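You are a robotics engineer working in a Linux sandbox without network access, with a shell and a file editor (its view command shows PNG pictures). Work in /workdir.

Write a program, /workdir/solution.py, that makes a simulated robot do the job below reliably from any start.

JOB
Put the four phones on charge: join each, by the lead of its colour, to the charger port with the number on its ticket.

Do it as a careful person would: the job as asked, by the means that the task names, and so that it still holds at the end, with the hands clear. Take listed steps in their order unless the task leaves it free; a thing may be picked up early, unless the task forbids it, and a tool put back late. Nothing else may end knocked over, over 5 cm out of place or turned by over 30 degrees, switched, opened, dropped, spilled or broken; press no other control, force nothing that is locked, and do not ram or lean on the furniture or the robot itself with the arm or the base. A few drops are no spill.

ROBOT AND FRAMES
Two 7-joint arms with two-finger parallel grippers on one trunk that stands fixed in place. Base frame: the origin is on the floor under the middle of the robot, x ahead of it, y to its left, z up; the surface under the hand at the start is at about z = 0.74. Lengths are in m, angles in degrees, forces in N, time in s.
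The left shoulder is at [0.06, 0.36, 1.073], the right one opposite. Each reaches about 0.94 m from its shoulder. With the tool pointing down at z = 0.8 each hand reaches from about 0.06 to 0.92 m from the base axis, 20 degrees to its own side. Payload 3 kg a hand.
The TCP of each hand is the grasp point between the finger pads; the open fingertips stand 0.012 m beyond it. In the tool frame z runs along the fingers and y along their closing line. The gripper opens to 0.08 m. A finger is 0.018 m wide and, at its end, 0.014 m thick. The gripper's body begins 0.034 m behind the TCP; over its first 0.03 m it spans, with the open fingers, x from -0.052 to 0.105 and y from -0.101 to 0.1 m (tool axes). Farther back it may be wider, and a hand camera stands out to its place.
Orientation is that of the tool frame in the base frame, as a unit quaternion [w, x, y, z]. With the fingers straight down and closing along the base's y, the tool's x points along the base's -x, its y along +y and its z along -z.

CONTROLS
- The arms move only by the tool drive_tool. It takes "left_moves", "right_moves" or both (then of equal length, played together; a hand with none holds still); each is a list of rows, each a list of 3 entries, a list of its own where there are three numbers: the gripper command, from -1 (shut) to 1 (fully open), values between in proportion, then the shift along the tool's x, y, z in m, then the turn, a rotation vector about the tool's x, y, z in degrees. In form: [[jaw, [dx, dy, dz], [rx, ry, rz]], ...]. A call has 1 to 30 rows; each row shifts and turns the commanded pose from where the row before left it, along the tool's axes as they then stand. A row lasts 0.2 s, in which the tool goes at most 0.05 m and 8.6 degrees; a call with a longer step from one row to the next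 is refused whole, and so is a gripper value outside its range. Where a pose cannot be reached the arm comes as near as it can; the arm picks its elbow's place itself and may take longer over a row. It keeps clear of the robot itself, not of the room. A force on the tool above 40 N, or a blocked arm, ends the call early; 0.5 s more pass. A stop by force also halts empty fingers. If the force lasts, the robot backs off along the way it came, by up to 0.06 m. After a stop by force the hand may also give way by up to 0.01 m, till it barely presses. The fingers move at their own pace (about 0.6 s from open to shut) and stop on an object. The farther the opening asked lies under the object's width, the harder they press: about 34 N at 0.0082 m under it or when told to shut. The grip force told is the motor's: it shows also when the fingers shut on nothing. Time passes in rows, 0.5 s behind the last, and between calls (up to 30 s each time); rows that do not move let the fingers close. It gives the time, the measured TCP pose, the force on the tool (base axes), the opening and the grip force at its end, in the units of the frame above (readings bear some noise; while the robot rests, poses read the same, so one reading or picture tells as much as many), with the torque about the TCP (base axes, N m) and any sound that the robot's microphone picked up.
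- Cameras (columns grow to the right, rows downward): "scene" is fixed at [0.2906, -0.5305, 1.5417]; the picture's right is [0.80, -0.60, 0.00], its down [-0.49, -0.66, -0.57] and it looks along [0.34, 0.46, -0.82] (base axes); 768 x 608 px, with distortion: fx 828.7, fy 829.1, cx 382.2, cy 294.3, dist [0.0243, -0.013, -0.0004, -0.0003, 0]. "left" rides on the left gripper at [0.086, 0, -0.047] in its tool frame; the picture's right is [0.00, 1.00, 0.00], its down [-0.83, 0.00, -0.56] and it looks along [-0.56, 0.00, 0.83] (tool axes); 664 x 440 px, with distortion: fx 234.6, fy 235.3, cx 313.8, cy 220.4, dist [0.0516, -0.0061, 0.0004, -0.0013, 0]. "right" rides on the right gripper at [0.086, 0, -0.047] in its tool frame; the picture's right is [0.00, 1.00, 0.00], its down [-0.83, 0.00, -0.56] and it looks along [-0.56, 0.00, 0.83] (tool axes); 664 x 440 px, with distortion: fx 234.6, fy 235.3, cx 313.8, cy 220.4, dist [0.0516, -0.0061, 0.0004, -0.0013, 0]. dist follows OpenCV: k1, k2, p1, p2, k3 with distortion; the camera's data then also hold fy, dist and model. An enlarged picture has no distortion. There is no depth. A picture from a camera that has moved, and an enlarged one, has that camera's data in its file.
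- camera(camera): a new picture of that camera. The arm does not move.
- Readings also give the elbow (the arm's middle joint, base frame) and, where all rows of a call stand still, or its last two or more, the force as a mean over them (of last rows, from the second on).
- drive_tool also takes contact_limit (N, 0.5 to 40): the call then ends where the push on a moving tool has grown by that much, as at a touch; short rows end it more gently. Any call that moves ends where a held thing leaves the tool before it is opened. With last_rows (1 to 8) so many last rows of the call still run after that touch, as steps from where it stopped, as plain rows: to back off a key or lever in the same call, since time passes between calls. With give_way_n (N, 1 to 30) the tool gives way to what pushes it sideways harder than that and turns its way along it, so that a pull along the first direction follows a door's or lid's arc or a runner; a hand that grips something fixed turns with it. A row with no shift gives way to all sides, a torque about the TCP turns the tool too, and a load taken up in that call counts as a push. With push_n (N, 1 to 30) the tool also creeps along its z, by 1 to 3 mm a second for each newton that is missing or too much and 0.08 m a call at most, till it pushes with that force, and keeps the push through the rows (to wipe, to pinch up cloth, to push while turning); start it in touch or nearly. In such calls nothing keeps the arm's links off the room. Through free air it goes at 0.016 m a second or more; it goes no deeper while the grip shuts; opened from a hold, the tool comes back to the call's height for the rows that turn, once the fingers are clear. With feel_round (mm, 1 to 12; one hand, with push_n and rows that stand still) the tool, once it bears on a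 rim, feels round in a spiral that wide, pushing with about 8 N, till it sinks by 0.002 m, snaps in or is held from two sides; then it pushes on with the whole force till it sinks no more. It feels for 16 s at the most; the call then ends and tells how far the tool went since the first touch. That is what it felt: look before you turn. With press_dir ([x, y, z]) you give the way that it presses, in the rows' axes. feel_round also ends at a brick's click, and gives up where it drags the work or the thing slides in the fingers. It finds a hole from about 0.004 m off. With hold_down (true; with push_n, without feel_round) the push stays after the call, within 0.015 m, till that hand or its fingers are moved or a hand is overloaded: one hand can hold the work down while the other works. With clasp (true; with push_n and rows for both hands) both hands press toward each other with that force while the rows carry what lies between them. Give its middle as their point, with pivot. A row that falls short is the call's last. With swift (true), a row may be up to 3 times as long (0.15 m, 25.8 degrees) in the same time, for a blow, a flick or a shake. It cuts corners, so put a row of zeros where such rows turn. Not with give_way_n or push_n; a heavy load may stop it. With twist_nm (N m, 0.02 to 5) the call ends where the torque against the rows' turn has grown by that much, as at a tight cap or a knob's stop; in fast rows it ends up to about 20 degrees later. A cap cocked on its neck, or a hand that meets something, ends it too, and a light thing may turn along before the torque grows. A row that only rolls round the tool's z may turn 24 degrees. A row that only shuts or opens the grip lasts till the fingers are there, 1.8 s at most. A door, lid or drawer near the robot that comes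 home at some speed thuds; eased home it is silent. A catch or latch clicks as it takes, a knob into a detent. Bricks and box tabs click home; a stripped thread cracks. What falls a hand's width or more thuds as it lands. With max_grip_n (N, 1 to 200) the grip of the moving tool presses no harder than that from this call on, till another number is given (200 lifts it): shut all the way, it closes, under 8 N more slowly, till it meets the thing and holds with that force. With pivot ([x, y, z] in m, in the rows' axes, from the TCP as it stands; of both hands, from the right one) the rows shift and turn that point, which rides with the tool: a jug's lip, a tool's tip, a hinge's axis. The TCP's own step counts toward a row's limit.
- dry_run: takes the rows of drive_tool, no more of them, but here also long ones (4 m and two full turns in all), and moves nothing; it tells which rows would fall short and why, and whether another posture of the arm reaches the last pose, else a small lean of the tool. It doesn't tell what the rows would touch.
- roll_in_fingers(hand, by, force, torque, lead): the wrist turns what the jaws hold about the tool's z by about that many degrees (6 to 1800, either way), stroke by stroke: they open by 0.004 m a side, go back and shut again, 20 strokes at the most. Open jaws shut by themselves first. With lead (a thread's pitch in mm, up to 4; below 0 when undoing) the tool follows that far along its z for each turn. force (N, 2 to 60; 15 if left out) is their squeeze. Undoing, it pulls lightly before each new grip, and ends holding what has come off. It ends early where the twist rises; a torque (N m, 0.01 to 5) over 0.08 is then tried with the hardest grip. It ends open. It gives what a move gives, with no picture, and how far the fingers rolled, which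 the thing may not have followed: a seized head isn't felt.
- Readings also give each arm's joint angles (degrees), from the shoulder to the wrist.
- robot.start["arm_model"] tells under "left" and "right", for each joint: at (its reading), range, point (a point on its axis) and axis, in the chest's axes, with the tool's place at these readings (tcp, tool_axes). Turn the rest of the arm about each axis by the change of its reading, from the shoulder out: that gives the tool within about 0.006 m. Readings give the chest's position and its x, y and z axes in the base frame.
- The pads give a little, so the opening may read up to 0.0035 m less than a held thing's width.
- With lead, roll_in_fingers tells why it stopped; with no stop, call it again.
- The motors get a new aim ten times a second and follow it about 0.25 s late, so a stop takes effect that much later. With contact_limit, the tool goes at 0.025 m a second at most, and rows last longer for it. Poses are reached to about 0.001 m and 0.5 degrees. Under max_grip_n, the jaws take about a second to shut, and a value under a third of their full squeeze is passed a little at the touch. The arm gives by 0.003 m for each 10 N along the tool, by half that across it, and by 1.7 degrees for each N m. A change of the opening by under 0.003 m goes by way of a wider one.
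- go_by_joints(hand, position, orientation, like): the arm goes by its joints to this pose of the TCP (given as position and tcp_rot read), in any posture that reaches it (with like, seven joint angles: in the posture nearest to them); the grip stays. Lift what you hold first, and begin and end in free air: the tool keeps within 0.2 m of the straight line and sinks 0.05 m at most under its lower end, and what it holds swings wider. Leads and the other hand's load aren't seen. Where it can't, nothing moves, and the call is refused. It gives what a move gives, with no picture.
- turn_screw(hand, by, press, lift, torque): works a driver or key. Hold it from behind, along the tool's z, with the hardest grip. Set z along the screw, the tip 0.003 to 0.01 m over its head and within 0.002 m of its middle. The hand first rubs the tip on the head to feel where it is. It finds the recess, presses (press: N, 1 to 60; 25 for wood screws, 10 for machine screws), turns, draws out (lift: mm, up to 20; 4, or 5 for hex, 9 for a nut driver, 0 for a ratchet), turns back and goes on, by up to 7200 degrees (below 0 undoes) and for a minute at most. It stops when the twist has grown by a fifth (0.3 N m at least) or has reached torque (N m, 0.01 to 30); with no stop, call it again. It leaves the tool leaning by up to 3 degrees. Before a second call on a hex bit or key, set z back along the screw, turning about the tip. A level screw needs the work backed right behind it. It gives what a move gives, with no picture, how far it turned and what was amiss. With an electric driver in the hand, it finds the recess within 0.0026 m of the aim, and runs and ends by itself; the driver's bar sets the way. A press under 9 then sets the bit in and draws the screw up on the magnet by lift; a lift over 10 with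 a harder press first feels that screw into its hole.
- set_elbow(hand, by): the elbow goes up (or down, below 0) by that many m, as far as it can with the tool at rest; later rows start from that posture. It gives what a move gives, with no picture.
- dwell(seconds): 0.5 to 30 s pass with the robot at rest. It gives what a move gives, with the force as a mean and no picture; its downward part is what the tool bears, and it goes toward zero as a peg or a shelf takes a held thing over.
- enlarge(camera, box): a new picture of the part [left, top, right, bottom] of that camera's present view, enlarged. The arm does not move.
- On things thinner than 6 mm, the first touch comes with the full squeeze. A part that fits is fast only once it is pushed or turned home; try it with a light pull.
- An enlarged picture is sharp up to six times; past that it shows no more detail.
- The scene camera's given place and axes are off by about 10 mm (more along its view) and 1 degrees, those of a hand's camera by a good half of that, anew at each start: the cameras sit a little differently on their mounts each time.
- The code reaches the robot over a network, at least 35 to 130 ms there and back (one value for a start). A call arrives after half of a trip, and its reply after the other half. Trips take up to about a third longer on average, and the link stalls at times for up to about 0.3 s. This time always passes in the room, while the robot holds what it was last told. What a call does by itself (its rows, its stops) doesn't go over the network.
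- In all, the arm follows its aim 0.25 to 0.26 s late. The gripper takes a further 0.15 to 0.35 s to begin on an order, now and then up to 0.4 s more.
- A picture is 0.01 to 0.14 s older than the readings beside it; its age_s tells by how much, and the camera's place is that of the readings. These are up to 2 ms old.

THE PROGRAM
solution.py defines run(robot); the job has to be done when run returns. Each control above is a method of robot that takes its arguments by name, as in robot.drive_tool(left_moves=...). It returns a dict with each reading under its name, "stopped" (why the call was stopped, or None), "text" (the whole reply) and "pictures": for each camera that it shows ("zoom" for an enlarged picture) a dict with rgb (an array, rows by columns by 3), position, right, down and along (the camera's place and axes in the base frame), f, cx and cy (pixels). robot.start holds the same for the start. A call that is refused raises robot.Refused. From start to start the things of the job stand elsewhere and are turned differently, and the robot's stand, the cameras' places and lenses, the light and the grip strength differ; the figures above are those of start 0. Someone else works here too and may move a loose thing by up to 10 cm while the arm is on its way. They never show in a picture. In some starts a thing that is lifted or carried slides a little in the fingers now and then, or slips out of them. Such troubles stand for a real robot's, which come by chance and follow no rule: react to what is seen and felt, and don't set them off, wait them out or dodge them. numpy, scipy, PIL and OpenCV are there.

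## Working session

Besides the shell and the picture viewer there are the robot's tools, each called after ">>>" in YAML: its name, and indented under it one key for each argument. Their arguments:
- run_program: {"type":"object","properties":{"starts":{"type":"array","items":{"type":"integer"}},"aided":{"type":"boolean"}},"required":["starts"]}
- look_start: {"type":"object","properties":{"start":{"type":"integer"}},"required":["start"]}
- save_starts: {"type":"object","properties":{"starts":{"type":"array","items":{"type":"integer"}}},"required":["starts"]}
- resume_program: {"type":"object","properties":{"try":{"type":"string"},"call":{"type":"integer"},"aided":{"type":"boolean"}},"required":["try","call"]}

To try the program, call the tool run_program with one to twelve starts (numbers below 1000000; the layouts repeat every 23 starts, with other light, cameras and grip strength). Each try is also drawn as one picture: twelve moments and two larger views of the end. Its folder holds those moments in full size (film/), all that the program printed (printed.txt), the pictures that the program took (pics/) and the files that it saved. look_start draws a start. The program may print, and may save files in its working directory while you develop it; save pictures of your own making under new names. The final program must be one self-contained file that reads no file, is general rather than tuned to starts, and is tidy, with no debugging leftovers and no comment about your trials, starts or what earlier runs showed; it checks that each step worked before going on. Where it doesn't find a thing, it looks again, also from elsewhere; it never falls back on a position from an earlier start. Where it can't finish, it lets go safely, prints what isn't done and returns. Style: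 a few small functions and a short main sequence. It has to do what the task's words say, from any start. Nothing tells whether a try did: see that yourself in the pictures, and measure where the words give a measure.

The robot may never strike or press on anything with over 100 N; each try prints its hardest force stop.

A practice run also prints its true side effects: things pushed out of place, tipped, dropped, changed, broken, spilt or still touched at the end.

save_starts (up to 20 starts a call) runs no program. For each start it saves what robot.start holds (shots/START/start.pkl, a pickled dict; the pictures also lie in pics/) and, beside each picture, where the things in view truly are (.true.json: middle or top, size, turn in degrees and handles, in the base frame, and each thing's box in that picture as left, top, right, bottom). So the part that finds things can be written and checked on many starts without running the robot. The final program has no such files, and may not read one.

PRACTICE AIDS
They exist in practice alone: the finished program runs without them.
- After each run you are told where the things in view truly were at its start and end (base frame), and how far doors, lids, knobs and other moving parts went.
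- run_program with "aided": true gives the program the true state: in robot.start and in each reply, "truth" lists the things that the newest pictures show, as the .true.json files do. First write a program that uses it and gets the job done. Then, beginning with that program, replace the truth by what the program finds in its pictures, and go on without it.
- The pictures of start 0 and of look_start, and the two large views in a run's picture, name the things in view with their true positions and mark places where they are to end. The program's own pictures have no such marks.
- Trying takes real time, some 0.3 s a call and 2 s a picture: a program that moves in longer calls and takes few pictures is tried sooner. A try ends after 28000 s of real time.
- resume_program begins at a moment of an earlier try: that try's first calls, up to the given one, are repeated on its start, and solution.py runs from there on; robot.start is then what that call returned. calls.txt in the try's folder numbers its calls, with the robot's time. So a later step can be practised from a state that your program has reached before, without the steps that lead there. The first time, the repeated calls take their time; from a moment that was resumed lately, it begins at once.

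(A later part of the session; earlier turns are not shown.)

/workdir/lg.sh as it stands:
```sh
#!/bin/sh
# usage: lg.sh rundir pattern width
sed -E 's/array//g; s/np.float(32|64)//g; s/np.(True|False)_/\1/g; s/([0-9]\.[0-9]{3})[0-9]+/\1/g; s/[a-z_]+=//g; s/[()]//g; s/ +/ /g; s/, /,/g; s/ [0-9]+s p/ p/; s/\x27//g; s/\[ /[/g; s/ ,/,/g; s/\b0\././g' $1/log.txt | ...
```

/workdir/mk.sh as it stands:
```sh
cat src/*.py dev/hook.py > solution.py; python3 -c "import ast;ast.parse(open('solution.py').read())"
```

```bash
cd /workdir && cat src/e_act.py
```

```text
# ---------------------------------------------------------------- choosing a grasp

@dataclass
class Grasp:
    position: np.ndarray
    angles: tuple
    opening: float  # of the jaws on the way down
    widths: tuple  # the least and the most that they should read when shut
    yaw: float  # the way from the fingers to the plug's tongue
    ahead: float  # how far that way the plug's middle is
    hold: np.ndarray = None  # how the plug will sit in the fingers, if it can go into its port that way
    cost: float = 0.0


HAND_BODY = np.vstack([box_points((-0.021, 0.021), (-0.101, 0.101), (-0.044, -0.034)),
                       box_points((-0.053, -0.03), (-0.02, 0.02), (-0.06, -0.052)),
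                       box_points((0.076, 0.108), (-0.014, 0.014), (-0.06, -0.04))])


def hand_is_clear(hand, rack, position, angles, opening, margin=0.003):
    """Whether the arm reaches the pose, with hand and fingers clear of the table and the rack."""
    fingers = [box_points((-0.009, 0.009), (-opening / 2 - out, opening / 2 + out), (z, z))
               for out, z in ((0.014, 0.012), (0.017, -0.01), (0.026, -0.03))]
    points = position + np.vstack([HAND_BODY, *fingers]) @ tool_axes(*angles).T
    below = rack.height(points, margin)
    return (hand.spare_reach(position, angles) > 0.012
            and np.all(points[:, 2] - hand.table >= np.where(below > 0, below + 0.002, -0.001)))


def wrist_yaw(hand, position, yaw):
    """That direction as the angle to which the wrist can turn, or None."""
    inward = -hand.side * (yaw - yaw_of(position - hand.shoulder))
    turn = (inward + 97) % 360 - 97
    return yaw - hand.side * (turn - inward) if turn < 190 else None


def clutter_at(plan, others, spot, yaw, inner, opening):
    """Square millimetres of leads under the fingers, and of other leads between them."""
    def area(layer, ys):
        points = box_points((-0.01, 0.01), ys, (0, 0), 0.001)
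        points = turned(np.vstack([points, points * [1, -1, 1]]), yaw) + [*spot[:2], plan.origin[2]]
        return np.sum(plan.at(layer, points) > 0.5)

    under = inner, opening / 2 + 0.015
    return max(0, area(plan.clutter, under) + area(others, (0, inner)) - 3) + area(~plan.seen, under) / 100


def fingertips_down(hand, spot, angles, opening, gap):
    """The grasp point's place at which the fingertips stand at spot, gap above the table."""
    axes = tool_axes(*angles)
    lowest = np.abs(axes[2, :2]) @ [0.009, opening / 2 + 0.014]
    return np.array([*spot[:2], hand.table + gap + lowest]) - 0.012 * axes[:, 2]


def seated_pose(hand, rack, name, hold):
    """The hand's position and angles when the plug, held like that, is in its port."""
    angles = (rack.yaw, hold[2], 0)
    middle = rack.port(*name, hand) - BODY[name[1]][0] / 2 * rack.inward
    return middle - tool_axes(*angles) @ [hold[0], 0, hold[1]], angles


def can_insert(hand, rack, name, hold):
    pose = seated_pose(hand, rack, name, hold)
    return -5 < hold[2] < 32 and hand_is_clear(hand, rack, *pose, BODY[name[1]][1], margin=0.0005)


def body_grasps(hand, rack, plug, plan, tolerated):
    """Ways to take a plug by its body, with no more clutter in the fingers' way than is tolerated."""
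    width, others = BODY[plug.kind][1], plan.others(plug.colour)
    for turn, back in product((0, 12, -12, 24, -24, 180, 165, 195), (0.003, 0, 0.006, 0.009)):
        spot, skew = plug.place - back * heading(plug.yaw), abs(np.sin(np.radians(turn)))
        yaw, opening = wrist_yaw(hand, spot, plug.yaw + turn), width + 0.007 + 0.03 * skew
        clutter = clutter_at(plan, others, spot, plug.yaw + turn, width / 2 + 0.002 + 0.014 * skew, opening)
        if yaw is None or int(clutter) > tolerated:
            continue
        for pitch, roll in product((PITCH, 17, 3, STEEP), (0, 4, -4, 7, -7)):
            angles = (yaw, pitch, roll)
            position = fingertips_down(hand, spot, angles, opening, 0.0013)
            if hand_is_clear(hand, rack, position, angles, opening):
                x, _, z = (plug.place - position) @ tool_axes(*angles)
                hold, backward = np.array([x, z, pitch]), abs(turn) > 90
                fit = not backward and can_insert(hand, rack, plug.name, hold)
                cost = (2 * clutter + 30 * skew + 15 * (backward + (not fit)) + abs(pitch - PITCH) / 3 + roll ** 2 / 3
                        + 800 * abs(back - 0.003))
                yield Grasp(position, angles, opening, (0.006, width + 0.0025), yaw - 180 * backward, back,
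                            hold if fit else None, cost)


def lead_grasps(hand, rack, colour, plan, path, unseen, tolerated):
    """Ways to take a lead along a path that starts that unseen length behind a plug's middle."""
    others, opening = plan.others(colour), 0.017
    for k in range(4, len(path) - 2):
        spot, along, ahead = path[k], yaw_of(path[k - 2] - path[k + 2]), unseen + k * STRIDE
        clutter = clutter_at(plan, others, spot, along, 0.0075, opening)
        if int(clutter) > tolerated or rack.local(spot)[0] < rack.edge + 0.008:
            continue
        bend = wrapped(yaw_of(path[max(0, k - 20)] - spot) - along)
        for turn, pitch in product((0, 180), (0, PITCH, 20)):
            angles = (wrist_yaw(hand, spot, along + turn), pitch, 0)
            position = fingertips_down(hand, spot, (along + turn, pitch, 0), opening, 0.0003)
            if angles[0] is not None and hand_is_clear(hand, rack, position, angles, opening):
                cost = 40 + 150 * ahead + turn / 30 + pitch / 2 + 2 * clutter
                yield Grasp(position, angles, opening, (0.001, 0.0056 if ahead > 0.036 else 0.008), angles[0] - turn + bend,
                            ahead, None, cost)


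def choose(hand, grasps):
    """The best grasp, or None; one near to an earlier try counts as worse."""
    return min(grasps, key=lambda grasp: grasp.cost + 12 * sum(distance(grasp.position, place) < 0.009 for place in hand.tried),
               default=None)


# ---------------------------------------------------------------- choosing places on the table

def reach_at(hand, rack, places, pitch=PITCH):
    return hand.spare_reach(places + 0.01 * UP, (rack.yaw, pitch, 0))


def reach_to_port(hand, rack, name):
    return reach_at(hand, rack, rack.port(*name) - 0.018 * rack.inward, STEEP)


def is_served(hands, rack, name, spots):
    """For each spot, whether one hand can take a plug from there to its port."""
    return np.any([(reach_at(hand, rack, spots) > 0.04) & (reach_to_port(hand, rack, name) > 0.018) for hand in hands], axis=0)


def table_spots(hand, rack):
    """Places before and beside the rack, and how far each is from it."""
    local = box_points((rack.edge + 0.04, -0.05), (-rack.half_width - LANE, rack.half_width + LANE), (0, 0))
    gaps = np.hypot(local[:, 0], np.maximum(abs(local[:, 1]) - rack.half_width, 0))
    return turned(local, rack.yaw) + [*rack.middle[:2], hand.table + 0.004], gaps


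def room_at(plans, spots, lifted=None):
    """How far each spot is from the leads, but for the lifted one."""
    bare = [(plan.others(lifted) < 0.5).astype(np.uint8) for plan in plans]
    rooms = [plan.pixel * plan.at(cv2.distanceTransform(mask, cv2.DIST_L2, 3), spots) for plan, mask in zip(plans, bare)]
    return np.choose(np.argmin([distance(spots, plan.eye) for plan in plans], axis=0), rooms)


def before_port(rack, name):
    return rack.port(*name) - 0.11 * rack.inward


def landing_place(rack, plans, hand, colour, earlier):
    """A bare place toward its phone for a lead's narrow plug to land, while the wide one is taken to the charger."""
    spots, gaps = table_spots(hand, rack)
    ideal = rack.place(-0.09, rack.local(rack.port(colour, "wide"))[1] + 0.195 * rack.way(colour))
    costs = (-room_at(plans, spots, colour).clip(max=0.045) + 0.4 * distance(spots[:, :2], ideal[:2]) + (0.07 - gaps).clip(min=0)
             + (-0.05 - reach_at(hand, rack, spots)).clip(min=0) + sum(0.03 * (distance(spots, place) < 0.025) for place in earlier))
    note("layout", (colour, "narrow"), hand.name, costs.min() * 1000, np.round(np.array(rack.local(spots[costs.argmin()])) * 1000), 0)
    return spots[costs.argmin()]


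def free_spot(hands, rack, plans, hand, plug, partner):
    """A bare place for a held plug, from which it can be taken to its port."""
    spots, gaps = table_spots(hand, rack)
    costs = (-room_at(plans, spots).clip(max=0.04) + 0.4 * (0.115 - gaps).clip(min=0) + 0.03 * distance(spots, plug.place)
             + 0.2 * (rack.edge + 0.09 - rack.local(spots)[0]).clip(min=0) + (reach_at(hand, rack, spots) < 0.04)
             + 0.3 * (distance(spots, partner) - SPAN).clip(min=0) + 0.05 * ~is_served(hands, rack, plug.name, spots))
    note("lay", np.round(np.array(rack.local(spots[costs.argmin()])) * 1000))
    return spots[costs.argmin()]


def free_area(hands, rack, plans, hand, colour, lane):
    """The middle of a place with room for a whole lead, about as far to the left as lane."""
    spots = table_spots(hand, rack)[0]
    depth, left = rack.local(spots)
    costs = (-room_at(plans, spots, colour).clip(max=0.09) + 0.2 * abs(left - lane) + abs(depth - rack.edge - 0.115)
             + (reach_at(hand, rack, spots) < 0.04) + 0.05 * ~is_served(hands, rack, (colour, "wide"), spots))
    note("lay aside", np.round(np.array(rack.local(spots[costs.argmin()])) * 1000))
    return spots[costs.argmin()]


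# ---------------------------------------------------------------- handling plugs

def come_down(hand, position, angles, opening):
    """Lower the fingers to a position, from straight above."""
    hand.jaw = opening / 0.04 - 1
    hand.move(np.array([*position[:2], hand.table + CARRY_HEIGHT]), angles)
    for height, tolerance in ((0.03, 0.002), (0.011, 0.0008)):
        hand.move(position + height * UP, step=0.02)
        hand.settle(position + height * UP, tolerance)
    reply = hand.move(position, step=0.0015, contact_limit=5)
    note("down", (hand.position - position) * 1000, hand.force, bool(reply["stopped"]))
    if (reply["stopped"] or hand.force[2] > 3) and hand.position[2] > position[2] + 0.002:
        raise Trouble("the fingers came down on something")
    if hand.force[2] > 2.5:
        hand.move(hand.position + 0.0003 * hand.force[2] * UP)


def take(hand, grasp):
    """Shut the fingers on a plug or a lead, and make sure of it by their opening."""
    if grasp is None:
        raise NoGrasp("the fingers can't get at the plug or its lead")
    note("grasp", hand.name, round(grasp.cost), np.round(grasp.angles), "ahead", grasp.ahead * 1000, grasp.hold is not None)
    hand.tried.append(grasp.position)
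    come_down(hand, grasp.position, grasp.angles, grasp.opening)
    hand.grip(0)
    note("gripped", hand.opening, hand.force)
    if not grasp.widths[0] < hand.opening < grasp.widths[1]:
        hand.move(hand.position + 0.002 * UP)
        hand.grip(max(grasp.opening, hand.opening + 0.004))
        raise Trouble("the fingers shut on something other than expected")


def let_go(hand):
    hand.grip(min(0.08, hand.opening + 0.007))
    hand.rise(step=0.012)


def carry(hand, waypoints, step=0.02):
    """Move what is held through the waypoints, and make sure that it is still there."""
    held = hand.opening
    hand.follow(waypoints, step=step)
    if hand.opening < max(0.001, held - 0.003):
        raise Trouble("the plug slipped out of the fingers")


def carry_to(hand, rack, position, angles):
    """Take what is held to a place in front of the rack, going round the rack's ends."""
    too_near = rack.local(hand.position)[0] + 0.07
    round_about = too_near > 0.01 and distance(position, hand.position) > 0.1
    carry(hand, [(hand.position - too_near * rack.inward, hand.angles)] * int(round_about) + [(position, angles)])


def hanging_pose(hand, place, height, grasp):
    """The pose from which a held lead hangs down over a place; it leaves the fingers sideways."""
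    yaw = yaw_of(place - hand.shoulder)
    for pitch in (40, 55, 70):
        offset = 0.058 * np.cos(np.radians(pitch)) * heading(yaw + grasp.yaw - grasp.angles[0])
        position, angles = np.array([*(place + offset)[:2], hand.table + height]), np.array([yaw, pitch, 0])
        if hand.spare_reach(position, angles) > 0.02:
            break
    return hand.within_reach(position, angles), angles


def bow(start, end, bulge, length):
    """Places on a curve of that length, bowed out the way of bulge, and the part of it that each has behind it."""
    t = np.linspace(0, 1, 13)[:, None]
    for size in np.arange(0, 1, 0.02):
        places = start + (end - start) * t * t * (3 - 2 * t) + size * t * (1 - t) * bulge
        lengths = np.append(0, np.cumsum(distance(places[1:, :2], places[:-1, :2])))
        if lengths[-1] >= length:
            break
    return places, lengths / lengths[-1]


def lay_out(hand, rack, grasp, landing, end):
    """Lift a lead clear of all others and lay it on top of them, from the landing place to over the end."""
    length, here = max(HANG - grasp.ahead, grasp.ahead), rack.middle - 0.1 * rack.inward + rack.local(hand.position)[1] * rack.left
    first_places = bow(landing, end, -rack.inward, length - CARRY_HEIGHT)[0][[0, 2]]
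    touch = landing + 0.022 * heading(yaw_of(first_places[0] - first_places[1]))
    carry(hand, [hanging_pose(hand, place, length + 0.1, grasp) for place in (here, touch)], step=0.017)
    hand.read(hand.robot.dwell(seconds=3))
    top, angles = hanging_pose(hand, touch, length, grasp)
    places, parts = bow(top, np.array([*end[:2], hand.table + CARRY_HEIGHT]), -rack.inward, length - CARRY_HEIGHT)
    places[:, 2] = top[2] + parts * (CARRY_HEIGHT - length)
    carry(hand, list(zip(places, angles + parts[:, None] * ([rack.yaw, PITCH, 0] - angles))), step=0.015)


def set_down(hand, position):
    hand.move(position + 0.008 * UP, step=0.015)
    hand.move(position, step=0.002, contact_limit=5)
    let_go(hand)


def lay_down(hand, rack, spot, grasp):
    """Lay the held plug at spot, turned toward the rack as far as the wrist allows."""
    for yaw in sorted(rack.yaw + np.arange(-180, 180, 15), key=lambda yaw: abs(yaw - rack.yaw)):
        fingers = spot - min(0.9 * grasp.ahead, 0.07) * heading(yaw)
        angles = (wrist_yaw(hand, fingers, yaw + grasp.angles[0] - grasp.yaw), grasp.angles[1], 0)
        if angles[0] is None:
            continue
        position = fingertips_down(hand, fingers, angles, grasp.opening, 0.002)
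        if hand_is_clear(hand, rack, position, angles, grasp.opening):
            above = position + min(0.02, 0.3 * grasp.ahead) * heading(yaw)
            carry_to(hand, rack, np.array([*above[:2], hand.table + CARRY_HEIGHT]), angles)
            return set_down(hand, position)
    raise Trouble("the hand has no room to lay the plug down")


def measure_hold(hand, rack, plug, hold):
    """How the plug sits in the fingers, seen against the table in front of its port; None if it doesn't show."""
    angles = (rack.yaw, -18, 0)
    for aside in (0, 0.025, -0.025):
        place = before_port(rack, plug.name) + aside * rack.left + 0.035 * UP
        carry_to(hand, rack, hand.within_reach(place, angles), angles)
        seen = see_hold(hand.look(hand.grip_box), plug, hold)
        if seen is not None:
            return seen
    return None


def push_home(hand, rack, plug, hold, aim):
    """Line the plug up with its port, aim to the left and up from there, and push; whether it snapped in."""
    home, angles = seated_pose(hand, rack, plug.name, hold)
    ready = home - (TONGUE[plug.kind] + 0.005) * rack.inward + aim[0] * rack.left + aim[1] * UP
    above = ready + 0.035 * UP - 0.003 * rack.inward
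    carry_to(hand, rack, above, angles)
    hand.settle(above, 0.002)
    hand.move(ready, step=0.015)
    hand.settle(ready, 0.0006)
    reply = hand.move(hand.position + (TONGUE[plug.kind] + 0.014) * rack.inward, step=0.002, contact_limit=18)
    note("push", plug.name, (hand.position - home) * 1000, "snap" in reply["text"], hand.force)
    if "snap" in reply["text"]:
        return True
    carry(hand, [(ready, angles), (above, angles)], step=0.007)
    return False


def insert(hand, rack, plug, hold):
    """Put the held plug into its port; whether that worked. If not, it is still held."""
    for aim in ((0, 0.0007), (0, 0.002), (0, -0.001), (0.0017, 0.0007), (-0.0017, 0.0007)):
        hold = measure_hold(hand, rack, plug, hold)
        if hold is None or not can_insert(hand, rack, plug.name, hold):
            return False
        if push_home(hand, rack, plug, hold, aim):
            rack.seated.add(plug.name)
            let_go(hand)
            return True
    return False


def take_at_port(hand, rack, name):
    """Shut the fingers on a plug in its port. From here on it no longer counts as seated."""
    rack.seated.discard(name)
    width, hold = BODY[name[1]][1], np.array([-0.004, 0.01, PITCH])
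    grasp = Grasp(*seated_pose(hand, rack, name, hold), 0.025 if name[1] == "wide" else 0.04,
                  (width - 0.003, width + 0.002), rack.yaw, 0.003, hold)
    take(hand, grasp)
    return grasp


def press_again(hand, rack, name):
    """Press a plug that has come loose in its port home again."""
    grasp = take_at_port(hand, rack, name)
    hand.move(grasp.position + 0.012 * rack.inward, step=0.002, contact_limit=18)
    note("pressed", name, hand.opening, (hand.position - grasp.position) * 1000)
    rack.seated.add(name)
    let_go(hand)


def come_free(hand, rack):
    """After a trouble: set down whatever the hand holds, in front of the rack, and lift the hand."""
    if hand.jaw == -1:
        hand.read(hand.robot.dwell(seconds=1))
        if hand.opening > 0.001:
            spot = rack.middle - 0.115 * rack.inward + rack.local(hand.position)[1] * rack.left
            angles = (hand.angles[0], PITCH, 0)
            position = hand.within_reach(fingertips_down(hand, spot, angles, hand.opening, 0.003), angles)
            hand.move(np.array([*position[:2], hand.position[2] + 0.005]), angles, step=0.015)
            set_down(hand, position)
        else:
            let_go(hand)
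    hand.rise()
```

```bash
cd /workdir && cat src/z_main.py; cat dev/hook.py; cat st.sh sm.sh
```

```text
# ---------------------------------------------------------------- the job

@dataclass(eq=False)
class Lead:
    colour: str
    plugs: dict = field(default_factory=dict)  # by kind, the loose plugs that the last survey showed
    landings: list = field(default_factory=list)  # where its free plug has been set down so far
    put_aside: int = 0  # how often it was laid aside
    tries: int = 0  # rounds since it last got on
    rounds: int = 0  # rounds in all

    def seated(self, rack):
        return [(self.colour, kind) for kind in BODY if (self.colour, kind) in rack.seated]

    def ports(self, rack):
        """How far to the left its ports are."""
        return np.array([rack.local(rack.port(self.colour, kind))[1] for kind in BODY])

    def places(self, rack):
        """How far to the left its loose plugs lie."""
        return np.array([rack.local(plug.place)[1] for plug in self.plugs.values()])


def next_step(rack, todo):
    """The lead to work on and, if it is to be laid aside, the lane in which it is to wait.

    All leads are laid aside first. They are plugged in from the middle outward, so that each finds bare table.
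    """
    order = sorted(todo, key=lambda lead: (lead.rounds // 12, not lead.seated(rack), abs(lead.ports(rack)).sum()))

    def must_move(lead, least=0.0):
        ports = [left for earlier in order[:order.index(lead)] for left in earlier.ports(rack)]
        in_the_way = any(abs(left) < least or ports and min(ports) - 0.06 < left < max(ports) + 0.06 for left in lead.places(rack))
        return lead.put_aside == 0 or in_the_way and lead.put_aside < 3

    loose = sorted((lead for lead in todo if lead.plugs and not lead.seated(rack)), key=lambda lead: lead.places(rack).mean())
    split = np.clip(sum(lead.places(rack).mean() < 0 for lead in loose), len(loose) - 2, 2)
    for side, row in ((1, loose[split:]), (-1, loose[:split][::-1])):  # each row from the middle outward
        if not order[0].seated(rack) and any(map(must_move, row)):
            outer = len(row) == 2 and must_move(row[1], rack.half_width + LANE / 2)
            return row[int(outer)], side * (rack.half_width + outer * LANE)
    return order[0], None


def hand_for(hands, rack, plug, lane=None):
    """The hand that best takes a plug to its port or to a lane, or else the one that best reaches the plug."""
    def ease(hand):
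        awkward = wrist_yaw(hand, plug.place, plug.yaw) is None
        goal = (reach_to_port(hand, rack, plug.name) if lane is None
                else reach_at(hand, rack, rack.place(-0.1, lane)))
        both = min(goal, reach_at(hand, rack, plug.place))
        return (1, both - 0.1 * awkward) if both > 0.018 else (0, reach_at(hand, rack, plug.place))

    return max(hands, key=ease)


def call_up(hands, hand):
    """The hand, with the other one out of its way."""
    hands[hand is hands[0]].park()
    return hand


def pick_up(hand, rack, sought, tries, strides):
    """Look closely at a plug and lift it by its body, or else by its lead up to so many strides behind it."""
    tolerated = 2 + 2 * max(0, tries - 4)
    plug, plan = look_closely(hand, rack, sought)
    if plug is None and tries == 0:
        raise Trouble(f"the {sought.kind} {sought.colour} plug is not where it was")
    grasps = list(body_grasps(hand, rack, plug, plan, tolerated)) if plug and not plug.on_edge else []
    plug = plug or sought
    path = trace_lead(plan, plug.colour, plug.place - 0.012 * heading(plug.yaw), plug.yaw + 180)[:strides]
    SHOWPATH(plan, path)
    grasp = choose(hand, grasps + list(lead_grasps(hand, rack, plug.colour, plan, path, 0.012, tolerated)))
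    take(hand, grasp)
    if not -0.003 < hand.opening - BODY[plug.kind][1] < 0.0005:
        grasp.hold = None  # not held by its flat sides
    hand.rise(step=0.015)
    return hand, plug, grasp


def pick_up_anywhere(hands, rack, plans, lead):
    """Lift a lead whose plugs can't be had, by the piece of it that lies most in the clear."""
    spots = table_spots(hands[0], rack)[0]
    near = np.any([plan.at(cv2.dilate(plan.colours[lead.colour], np.ones((11, 11))), spots) > 0.9 for plan in plans], axis=0)
    if not near.any():
        raise Trouble(f"the {lead.colour} lead is not to be seen")
    spot = spots[near][room_at(plans, spots[near], lead.colour).argmax()]
    hand = call_up(hands, max(hands, key=lambda hand: reach_at(hand, rack, spot)))
    plan = Plan(look_down(hand, rack, spot, 0.19), rack, spot, (0.12, 0.12), 0.0006)
    paths = [trace_lead(plan, lead.colour, spot, yaw) for yaw in range(0, 360, 60)]
    grasp = choose(hand, [grasp for path in paths for grasp in lead_grasps(hand, rack, lead.colour, plan, path, 0.08, lead.tries)])
    take(hand, grasp)
    hand.rise(step=0.015)
    return hand, Plug(lead.colour, "narrow", spot, grasp.yaw), grasp


def unplug(hands, rack, name):
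    hand = call_up(hands, max(hands, key=lambda hand: reach_to_port(hand, rack, name)))
    grasp = take_at_port(hand, rack, name)
    carry(hand, [(grasp.position - 0.02 * rack.inward, grasp.angles)], step=0.003)
    hand.heard_pop = False
    hand.rise(step=0.015)
    return hand, Plug(*name, rack.port(*name), rack.yaw), grasp


def take_lead(hands, rack, plans, lead, lane):
    """Get hold of a lead: by the wide plug, unless other leads crowd it; later tries take whatever can be had."""
    def merit(plug):
        return min(room_at(plans, plug.place[None], lead.colour)[0], 0.02) + (plug.kind == "wide") * (0.008 if lane else 1)

    if lead.seated(rack):
        return unplug(hands, rack, lead.seated(rack)[0])
    if lead.tries % 5 == 4 or not lead.plugs and lead.tries > 1:
        return pick_up_anywhere(hands, rack, plans, lead)
    if not lead.plugs:
        raise Trouble(f"no {lead.colour} plug is to be seen")
    plug = sorted(lead.plugs.values(), key=merit, reverse=True)[lead.tries % 5 // 2 % len(lead.plugs)]
    return pick_up(call_up(hands, hand_for(hands, rack, plug, lane)), rack, plug, lead.tries, 40)


def lay_aside(hand, rack, plug, grasp, middle):
    """Lay a lead down in an open loop, its narrow plug on the side away from its phone.

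    Lifted by the wide plug from there, the lead later sets its narrow plug down flat and facing the rack.
    """
    to_partner = 0.055 * rack.way(plug.colour) * (1 if plug.kind == "narrow" else -1) * rack.left
    lay_out(hand, rack, grasp, middle + to_partner + 0.025 * rack.inward, middle - to_partner)
    lay_down(hand, rack, middle - to_partner, grasp)


def start_lead(hands, rack, plans, lead, lane):
    """Lift a lead clear of all others. Its wide plug goes into the charger, or else the lead is laid aside."""
    ready = lane is None and not lead.seated(rack)
    hand, plug, grasp = take_lead(hands, rack, plans, lead, lane)
    lead.tries = -1
    if not ready or plug.kind != "wide" or grasp.hold is None:
        lead.put_aside += 1
        lane = lane or hand.side * max(rack.half_width, abs(rack.local(plug.place)[1]))
        return lay_aside(hand, rack, plug, grasp, free_area(hands, rack, plans, hand, lead.colour, lane))
    lead.landings.append(landing_place(rack, plans, hand, lead.colour, lead.landings))
    lay_out(hand, rack, grasp, lead.landings[-1], before_port(rack, plug.name))
    if not insert(hand, rack, plug, grasp.hold):
        lay_down(hand, rack, free_spot(hands, rack, plans, hand, plug, lead.landings[-1]), grasp)


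def finish_lead(hands, rack, plans, lead):
    """Put a lead's second plug into its port, or lay it where it can be taken better."""
    if not lead.plugs:
        raise Trouble(f"the loose {lead.colour} plug is not to be seen")
    sought, = lead.plugs.values()
    hand, plug, grasp = pick_up(call_up(hands, hand_for(hands, rack, sought)), rack, sought, lead.tries, 24)
    if grasp.hold is not None and insert(hand, rack, plug, grasp.hold):
        lead.tries = -1
    else:
        lay_down(hand, rack, free_spot(hands, rack, plans, hand, plug, rack.port(*lead.seated(rack)[0])), grasp)


def check_seated(hands, rack):
    """Look at each plug in its port, and press home those that may not be; one that is gone is struck off."""
    for name in sorted(rack.seated, key=lambda name: rack.port(*name)[1]):
        hand = call_up(hands, max(hands, key=lambda hand: reach_to_port(hand, rack, name)))
        if not looks_seated(hand, rack, name):
            press_again(hand, rack, name)
    for hand in hands:
        hand.heard_pop = False


def retreat(robot, hands, rack):
    """Let go of whatever is held, and take both hands away from the rack."""
    for hand in sorted(hands, key=lambda hand: hand.position[2]):
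        for _ in range(2):
            try:
                if rack:
                    come_free(hand, rack)
                hand.park()
                break
            except (Trouble, robot.Refused) as trouble:
                note("TROUBLE in retreat", trouble)
                hand.jaw = min(1.0, (hand.opening + 0.007) / 0.04 - 1)


def connect_leads(robot, hands, rack):
    """Work on the leads until all plugs are in their ports, or nothing helps any more."""
    shifts = [(0, 0), (-0.04, 0.05), (0.03, -0.08), (-0.08, -0.03), (0.02, 0.1)]
    leads = [Lead(colour) for colour in HUES]
    for _ in range(70):
        lead = None
        try:
            if len(rack.seated) == 8 or any(hand.heard_pop for hand in hands):
                check_seated(hands, rack)
            todo = [lead for lead in leads if len(lead.seated(rack)) < 2]
            if all(lead.rounds >= 30 for lead in todo):
                return
            plans = survey(hands, rack, shifts[max(lead.tries for lead in todo) % len(shifts)])
            for lead in todo:
                lead.plugs = find_plugs(plans, rack, lead.colour)
            lead, lane = next_step(rack, todo)
            note("== survey", lead.colour, lead.tries, [(p.kind, np.round(np.array(rack.local(p.place)) * 1000), round(p.yaw), round(float(p.misfit), 2)) for p in lead.plugs.values()])
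            if lead.seated(rack) and lead.tries < 3:
                finish_lead(hands, rack, plans, lead)
            else:
                start_lead(hands, rack, plans, lead, lane)
        except (Trouble, robot.Refused) as trouble:
            note("TROUBLE", trouble)
            retreat(robot, hands, rack)
            if lead and isinstance(trouble, NoGrasp):
                lead.tries += 1
        if lead:
            lead.tries, lead.rounds = lead.tries + 1, lead.rounds + 1


def find_work(robot, hands):
    """The rack with all that is to be known of it, from other viewpoints if need be; or None."""
    for aside in (0, 0.03, -0.03, 0.015):
        try:
            return study_rack(hands, aside)
        except (Trouble, robot.Refused) as trouble:
            note("TROUBLE", trouble)
            retreat(robot, hands, None)
    return None


def run(robot):
    hands = [Hand(robot, "left"), Hand(robot, "right")]
    rack = find_work(robot, hands)
    if rack is None:
        print("Nothing is plugged in: the phones, the charger or the tickets could not be made out.")
        return
    _STATE["rack"] = dict(rack.__dict__); _STATE["ports"] = [h.ports for h in hands]
    connect_leads(robot, hands, rack)
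    retreat(robot, hands, rack)
    note("END", len(rack.seated), set(product(HUES, BODY)) - rack.seated)
    for colour, kind in sorted(set(product(HUES, BODY)) - rack.seated):
        print(f"Not done: the {kind} {colour} plug is not in its port.")
import pickle as _pk, os as _os, traceback as _tb
np.set_printoptions(suppress=True, precision=4, linewidth=200)
_LOG = [None]; _TR = [None]; _REC = []; _CLOCK = [0, 0]
def _fmt(a):
    if isinstance(a, (float, np.floating)): return f'{a:.4g}'
    if isinstance(a, dict): return '{' + ', '.join(f'{k}: {_fmt(v)}' for k, v in a.items()) + '}'
    return ' '.join(str(a).split())
def note(*a):
    if _LOG[0]: _LOG[0].write(f'[{_CLOCK[1]} {_CLOCK[0]:.0f}s p{len(_REC)}] ' + ' '.join(_fmt(x) for x in a) + '\n')
    else: print(*[_fmt(x) for x in a])
TRUTH = {}
class _Spy:
    def __init__(s, r): s.r = r; s.start = r.start; s.Refused = r.Refused
    def __getattr__(s, n):
        def f(**kw):
            r = getattr(s.r, n)(**kw); _CLOCK[0] = r.get('clock', _CLOCK[0]); _CLOCK[1] += 1
            for t in r.get('truth', []) or []: TRUTH[t['name']] = t
            for k, p in (r.get('pictures') or {}).items():
                h = _HANDS.get(kw.get('camera'))
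                _REC.append(dict(pic=dict(p, rgb=cv2.imencode('.png', p['rgb'])[1]), key=k, side=kw.get('camera'), truth=r.get('truth'), call=_CLOCK[1],
                                 hand=h and {a: getattr(h, a) for a in ('mount', 'grey', 'table', 'position', 'axes', 'opening', 'angles')}))
            if n == 'drive_tool':
                s_ = 'left' if 'left_moves' in kw else 'right'; rows = kw[s_ + '_moves']
                _TR[0].write(f"{_CLOCK[1]} {s_} n{len(rows)} jaw {rows[0][0]:.2f} d {np.round(np.sum([w[1] for w in rows], 0) * 1000, 1)} lim {kw.get('contact_limit')} -> {r[s_ + '_position']} F {r[s_ + '_force']} w {r[s_ + '_grip_width']} J {np.round(r[s_ + '_joint angles']).astype(int)} {(r['stopped'] or '')[:70]}\n")
            if r.get('stopped') and 'as much as was asked' not in r['stopped']: note('STOPPED', r['stopped'])
            heard = [l for l in r.get('text', '').split('\n') if l.startswith('heard') or 'short' in l or 'reach' in l]
            if heard and heard != ['heard: snap']: note('TEXT', heard)
            return r
        return f
_HANDS = {}; _STATE = {}
_hinit = Hand.__init__
def _hi(s, robot, name): _hinit(s, robot, name); _HANDS[name] = s
Hand.__init__ = _hi
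_run = run
def run(robot):
    _LOG[0] = open('log.txt', 'w', buffering=1)
    _TR[0] = open('trace.txt', 'w', buffering=1)
    try: _run(_Spy(robot))
    except Exception: note('CRASH', _tb.format_exc()); raise
    finally: _pk.dump(dict(rec=_REC, state=_STATE), open('rec.pkl', 'wb'))
def TRUTHOF(p):
    t = TRUTH.get(f'{p.kind} {p.colour} plug')
    return t and ('TRUE', (np.array(t['centre']) - p.place) * 1000, (t['yaw'] + 90 - p.yaw + 180) % 360 - 180, t['tilt'], t['foot_top_z'])
def HELDTRUTH(h, p):
    t = TRUTH.get(f'{p.kind} {p.colour} plug')
    return t and ('TRUE', (np.array(t['centre']) - h.position) @ h.axes * 1000, t['tilt'], t['yaw'] + 90)
def SHOW(view, outs):
    im = view.rgb.astype(np.uint8).copy()
    for P in outs: cv2.polylines(im, [(cv2.convexHull(P.astype(np.float32)) * 16).astype(np.int32)], True, (255, 255, 255), 1, 8, 4)
    if _LOG[0]: cv2.imwrite(f'fit_{len(_REC):03d}.jpg', im[:, :, ::-1])
    else: SHOWN.append(im)
SHOWN = []

def SHOWPATH(plan, path):
    pts = grid(plan.origin, [plan.pixel, 0, 0], [0, plan.pixel, 0], plan.seen.shape)
    im = np.clip(plan.view.sample(pts, plan.view.rgb)[0], 0, 255).astype(np.uint8).copy()
    for c, r in plan.pixels(path): cv2.circle(im, (int(round(c)), int(round(r))), 1, (255, 255, 255), -1)
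    im = im[::-1, ::-1]
    if _LOG[0]: cv2.imwrite(f'path_{len(_REC):03d}.jpg', im[:, :, ::-1])
    else: SHOWN.append(im)
#!/bin/sh
# one line per run
for d in runs/$1_*; do echo "$d rounds $(grep -c '== survey' $d/log.txt) troubles $(grep -c TROUBLE $d/log.txt) pops $(grep -c 'heard: .*pop' $d/log.txt) miss $(grep push $d/log.txt | grep -c False) pressed $(grep -c pressed $d/log.txt) stops $(grep -c STOPPED $d/log.txt) $(grep END $d/log.txt | cut -c1-100)"; done
#!/bin/sh
# short story of a run: sm.sh rundir [fromcall] [tocall]
./lg.sh $1 "survey|TROUBLE|TEXT|STOP|push|END|grasp|lay|pressed|unwound|CRASH" 170 | awk -F'[[ ]' -v a=${2:-0} -v b=${3:-9999} '$2>=a && $2<=b' | sed -E 's/== survey/==/; s/ ahead 3 / /; s/\.([] ,])/\1/g; s/narrow/n/g; s/wide/w/g; s/the fingers //; s/grasp (.)[a-z]* /\1 /; s/push .*True.*/IN/; s/push .*False.*/MISS/; s/layout [a-z]+,(.) [a-z]+ [-0-9.]+ (\[.*\]).*/L\1 \2/; s/([0-9]{2})\.[0-9]+/\1/g; s/ True//; s/,0\]/]/; s/unwound.*/unw/; s/cant get at.*/NOGRASP/; s/ +\]/]/g' | awk '/==/{printf "\n%s", $0; k=0; next}{sub(/^\[[0-9]+ p[0-9]+\] /,""); if ($0 ~ /^L[nw] / && !k) next; k=1; printf " | %s", $0}' | cut -c1-200; echo
```

```bash
cd /workdir && for s in 4 6 7 9; do echo "--- $s"; ./sm.sh runs/023_start$s; done; ls runs/023_start11; ls runs/023_start11/film
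```

```text
--- 4

[70 p21] == blue 0 [w,[9,338],-21,.18,n,[-12,286],-22,.2] | l 0 [-24 10] | lay aside [-97 477]
[97 p24] == red 0 [w,[-98,174],16,.16,n,[-69,122],18,.18] | l 0 [18 10] | lay aside [-97 288]
[125 p27] == yellow 0 [w,[-8,-296],32,.29,n,[24,-342],33,.29] | r 0 [36 10] | lay aside [-97 -477]
[153 p30] == green 0 [w,[-85,57],-54,.17,n,[-129,-73],-86,.3] | r 5 [-52 24] | lay aside [-97 -219]
[180 p33] == green 0 [w,[-97,-287],-18,.19,n,[-84,-156],22,.19] | r 44 [-13] ahead 28 False | lay aside [-97 -219]
[211 p36] == green 0 [w,[-92,-274],3,.19,n,[-44,-196],28,.2] | r 0 [5 10] | lay aside [-97 -219]
[241 p39] == yellow 0 [w,[-105,-426],-62,.32,n,[-73,-483],-56,.26] | r 0 [-63 10] | Ln [-88 179] | IN
[275 p43] == yellow 0 [n,[-86,187],39,.21] | l 0 [39 10] | IN
[303 p47] == blue 0 [w,[-95,403],-26,.18,n,[-71,531],14,.18] | l 0 [-28 10] | Ln [-88 -139] | IN
[336 p51] == blue 0 [n,[-87,-144],-42,.17] | r 0 [-40 10] | IN
[366 p55] == red 0 [w,[-94,341],-38,.15,n,[-58,296],-24,.19] | l 0 [-36 10] | Ln [-88 239] | IN
[401 p59] == red 0 [n,[-78,244],45,.19] | l 5 [45 10 -4] | IN
[428 p63] == green 0 [w,[-96,-276],21,.2,n,[-66,-200],32,.2] | r 5 [20 10] ahead 9 | Ln [-88 -249] | IN
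[460 p67] == green 0 [n,[-81,-253],-32,.21] | r 0 [-33 10] | IN | END 8 set

--- 6

[70 p21] == blue 0 [w,[-47,340],-14,.2,n,[-60,285],-15,.23] | l 0 [-15 10] | lay aside [-97 477]
[97 p24] == red 0 [w,[-127,83],22,.18,n,[-103,33],26,.2] | l 0 [24 10] | lay aside [-97 288]
[127 p27] == yellow 0 [w,[-32,-189],-36,.2,n,[-65,-234],-38,.33] | r 12 [-26 10 4] | lay aside [-97 -477]
[156 p30] == green 0 [w,[-47,-60],-33,.19,n,[-54,-207],-52,.22] | r 9 [-21 17] | STOPPED stopped in row 6 right hand: the held thing left the tool; the commanded pose is now the measured one | TROUBLE
[178 p33] == green 1 [w,[-33,-52],-15,.19,n,[-55,-205],-52,.22] | r 5 [-15 24] | lay aside [-97 -248]
[207 p36] == green 0 [w,[-96,-309],-2,.2,n,[-81,-197],20,.2] | r 0 [- 10] | lay aside [-97 -248]
[236 p39] == yellow 0 [w,[-93,-423],-30,.18,n,[-55,-490],-46,.17] | r 0 [-31 10] | Ln [-88 179] | MISS | IN
[278 p44] == yellow 0 [n,[-81,190],46,.23] | l 2 [45 17] | IN
[306 p48] == blue 0 [w,[-95,405],-28,.22,n,[-69,533],14,.22] | l 0 [-28 10] | Ln [-88 -139] | IN
[339 p52] == blue 0 [n,[-91,-141],-38,.18] | r 0 [-40 10] | IN
[371 p56] == red 0 [w,[-95,344],-21,.19,n,[-57,268],-34,.22] | l 0 [-21 10] | Ln [-88 239] | IN
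[405 p60] == red 0 [n,[-78,247],42,.22] | l 5 [40 10 -4] | IN
[434 p64] == green 0 [w,[-95,-305],16,.19,n,[-70,-217],38,.2] | r 0 [17 10] | Ln [-88 -248] | IN
[467 p68] == green 0 [n,[-84,-239],-26,.2] | r 2 [-27 17] | IN | END 8 set

--- 7

[70 p21] == blue 0 [w,[-118,272],6,.16,n,[-111,216],8,.18] | l 0 [8 10] | lay aside [-97 477]
[99 p24] == red 0 [w,[-51,55],8,.14,n,[-42,1],10,.16] | l 0 [9 10] | lay aside [-97 288]
[126 p27] == yellow 0 [w,[-13,-179],4,.18,n,[-8,-235],4,.23] | r 2 [5 17] | lay aside [-97 -477]
[153 p30] == green 0 [w,[-66,-47],-38,.2,n,[-99,-97],-38,.22] | r 5 [-39 24] | lay aside [-97 -268]
[180 p33] == green 0 [w,[-96,-335],-21,.18,n,[-80,-203],22,.19] | r 0 [-20 10] | lay aside [-97 -268]
[207 p36] == yellow 0 [w,[-94,-422],-14,.15,n,[-73,-487],-34,.16] | r 0 [-15 10] | Ln [-88 179] | IN
[238 p40] == yellow 0 [n,[-86,184],39,.19] | l 0 [39 10] | IN
[263 p44] == blue 0 [w,[-88,420],-15,.17,n,[-69,544],22,.17] | l 0 [-16 10] | Ln [-88 -139] | IN
[294 p48] == blue 0 [n,[-90,-139],-34,.17] | r 0 [-36 10] | IN
[320 p52] == red 0 [w,[-92,343],-20,.15,n,[-56,269],-34,.19] | l 0 [-21 10] | Ln [-88 238] | IN
[351 p56] == red 0 [n,[-80,245],39,.18] | l 5 [39 10 -4] | IN
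[377 p60] == green 0 [w,[-96,-324],12,.19,n,[-67,-250],26,.2] | r 5 [14 3] ahead 0 | Ln [-88 -248] | IN
[409 p64] == green 0 [n,[-85,-254],-34,.21] | r 0 [-33 10] | IN | END 8 set

--- 9

[70 p21] == blue 0 [w,[-105,371],18,.16,n,[-114,302],12,.19] | l 0 [16 10] | lay aside [-97 477]
[98 p24] == red 0 [w,[-49,159],-38,.16,n,[-84,118],-34,.18] | l 5 [-38 10 4] | lay aside [-97 288]
[127 p27] == yellow 0 [w,[-79,-217],-24,.21,n,[-105,-264],-30,.25] | r 0 [-23 10] | lay aside [-97 -477]
[155 p30] == green 0 [w,[-45,-98],15,.19,n,[-39,-156],20,.22] | r 0 [14 10] | lay aside [-97 -268]
[183 p33] == yellow 0 [w,[-94,-423],-16,.17,n,[-63,-487],-34,.18] | r 0 [-15 10] | Ln [-88 179] | MISS | IN
[230 p38] == yellow 0 [n,[-89,176],36,.22] | l 0 [39 10] | IN
[259 p42] == blue 0 [w,[-89,418],-10,.17,n,[-69,534],18,.18] | l 0 [-12 10] | Ln [-88 -139] | IN
[292 p46] == blue 0 [n,[-89,-141],-39,.21] | r 0 [-39 10] | IN
[320 p50] == red 0 [w,[-94,342],-20,.19,n,[-57,260],-38,.22] | l 0 [-18 10] | Ln [-88 239] | IN
[352 p54] == red 0 [n,[-81,245],45,.21] | l 5 [46 10 -4] | IN
[378 p58] == green 0 [w,[-96,-341],-27,.2,n,[-72,-203],20,.23] | r 0 [-25 10] | Ln [-88 -248] | IN
[418 p62] == green 0 [n,[-88,-257],-33,.23] | r 0 [-33 10] | IN | END 8 set

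calls.txt
film
film.png
fit_035.jpg
fit_039.jpg
fit_043.jpg
fit_047.jpg
fit_051.jpg
fit_055.jpg
fit_059.jpg
fit_063.jpg
log.txt
path_022.jpg
path_025.jpg
path_028.jpg
path_031.jpg
path_034.jpg
path_038.jpg
path_042.jpg
path_046.jpg
path_050.jpg
path_054.jpg
path_058.jpg
path_062.jpg
pics
printed.txt
rec.pkl
solution.py
trace.txt
00_0s.png
01_26s.png
02_65s.png
03_96s.png
04_124s.png
05_187s.png
06_236s.png
07_332s.png
08_412s.png
09_513s.png
10_702s.png
11_748s.png
```

View /workdir/runs/023_start11/film/11_748s.png

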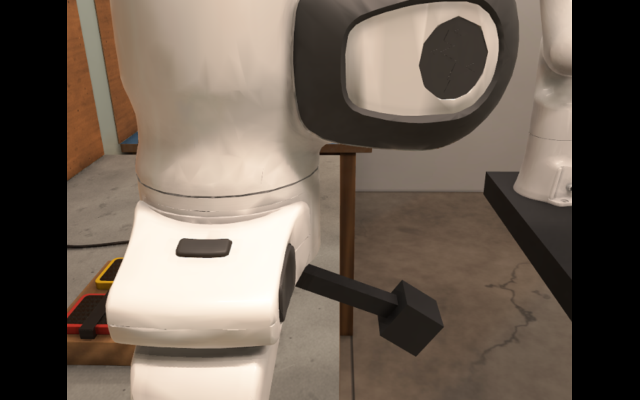

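```bash
cd /workdir && grep "seated?" runs/023_start11/log.txt | cut -c1-170; ./sm.sh runs/023_start11
```

```text
[418 719s p64] seated? ('green', 'narrow') 0.4 0.4 -0.002232 0.1682 ('TRUE', array([-1.3821, -0.5364, 0.5871]), np.float64(0.0), 89, [0.782, 0.79])
[421 721s p65] seated? ('blue', 'narrow') 0.8 0.4 -0.002232 0.1886 ('TRUE', array([-1.6699, -0.478 , 0.5793]), np.float64(0.0), 91, [0.782, 0.79])
[424 724s p66] seated? ('green', 'wide') 0.4 0.8 -0.002232 0.09476 ('TRUE', array([-0.2946, -0.646 , 0.4646]), np.float64(-180.0), 90, [0.782, 0.79])
[427 726s p67] seated? ('yellow', 'wide') 0.4 0.8 -0.002232 0.1009 ('TRUE', array([-0.4127, -0.5277, 0.4764]), np.float64(0.0), 91, [0.781, 0.79])
[430 728s p68] seated? ('red', 'wide') 0.4 0.4 -1.502 0.08682 ('TRUE', array([-0.4056, -1.0353, 0.4722]), np.float64(1.5), 90, [0.782, 0.791])
[435 737s p69] seated? ('blue', 'wide') 0.4 -1.559e-05 -1.502 0.09504 ('TRUE', array([-0.171 , 0.086 , -0.6454]), np.float64(-178.5), 91, [0.781, 0.79])
[438 740s p70] seated? ('yellow', 'narrow') 0.4 -0.4 -1.502 0.242 ('TRUE', array([-1.2544, -0.5801, -0.7093]), np.float64(-178.5), 91, [0.782, 0.79])
[441 743s p71] seated? ('red', 'narrow') 0.4 0.4 1.498 0.1855 ('TRUE', array([-1.3118, -0.4251, -0.7417]), np.float64(178.5), 91, [0.782, 0.79])

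[70 p21] == blue 0 [w,[-89,279],3,.15,n,[-86,224],3,.18] | l 0 [3 10] | lay aside [-97 477]
[99 p24] == red 0 [w,[-91,168],33,.15,n,[-60,122],30,.17] | l 0 [32 10] | lay aside [-97 288]
[127 p27] == yellow 0 [w,[-86,-307],39,.19,n,[-52,-352],36,.2] | r 0 [36 10] | lay aside [-97 -477]
[154 p30] == green 0 [w,[-90,-75],-22,.19,n,[-111,-127],-21,.22] | r 0 [-24 10] | lay aside [-97 -268]
[181 p33] == yellow 0 [w,[-95,-423],-16,.15,n,[-64,-486],-34,.16] | r 0 [-15 10] | Ln [-88 179] | IN
[217 p37] == yellow 0 [n,[-79,186],39,.19] | l 0 [40 10] | IN
[245 p41] == blue 0 [w,[-88,423],-3,.15,n,[-71,531],18,.16] | l 0 [-6 10] | Ln [-88 -139] | IN
[278 p45] == blue 0 [n,[-86,-141],-34,.18] | r 0 [-36 10] | IN
[304 p49] == red 0 [w,[-87,336],-30,.16,n,[-60,273],-30,.19] | l 0 [-31 10] | Ln [-88 239] | IN
[337 p53] == red 0 [n,[-79,249],48,.17] | l 0 [46 10] | IN
[366 p57] == green 0 [w,[-84,-324],-14,.19,n,[-74,-205],20,.2] | r 0 [-10 10] | Ln [-88 -249] | IN
[395 p61] == green 0 [n,[-89,-257],-38,.19] | r 0 [-36 10] | IN | END 8 set
```

```bash
cd /workdir && rm -rf src_v6 && cp -r src src_v6 && sh mk.sh
```

```text
(no output)
```

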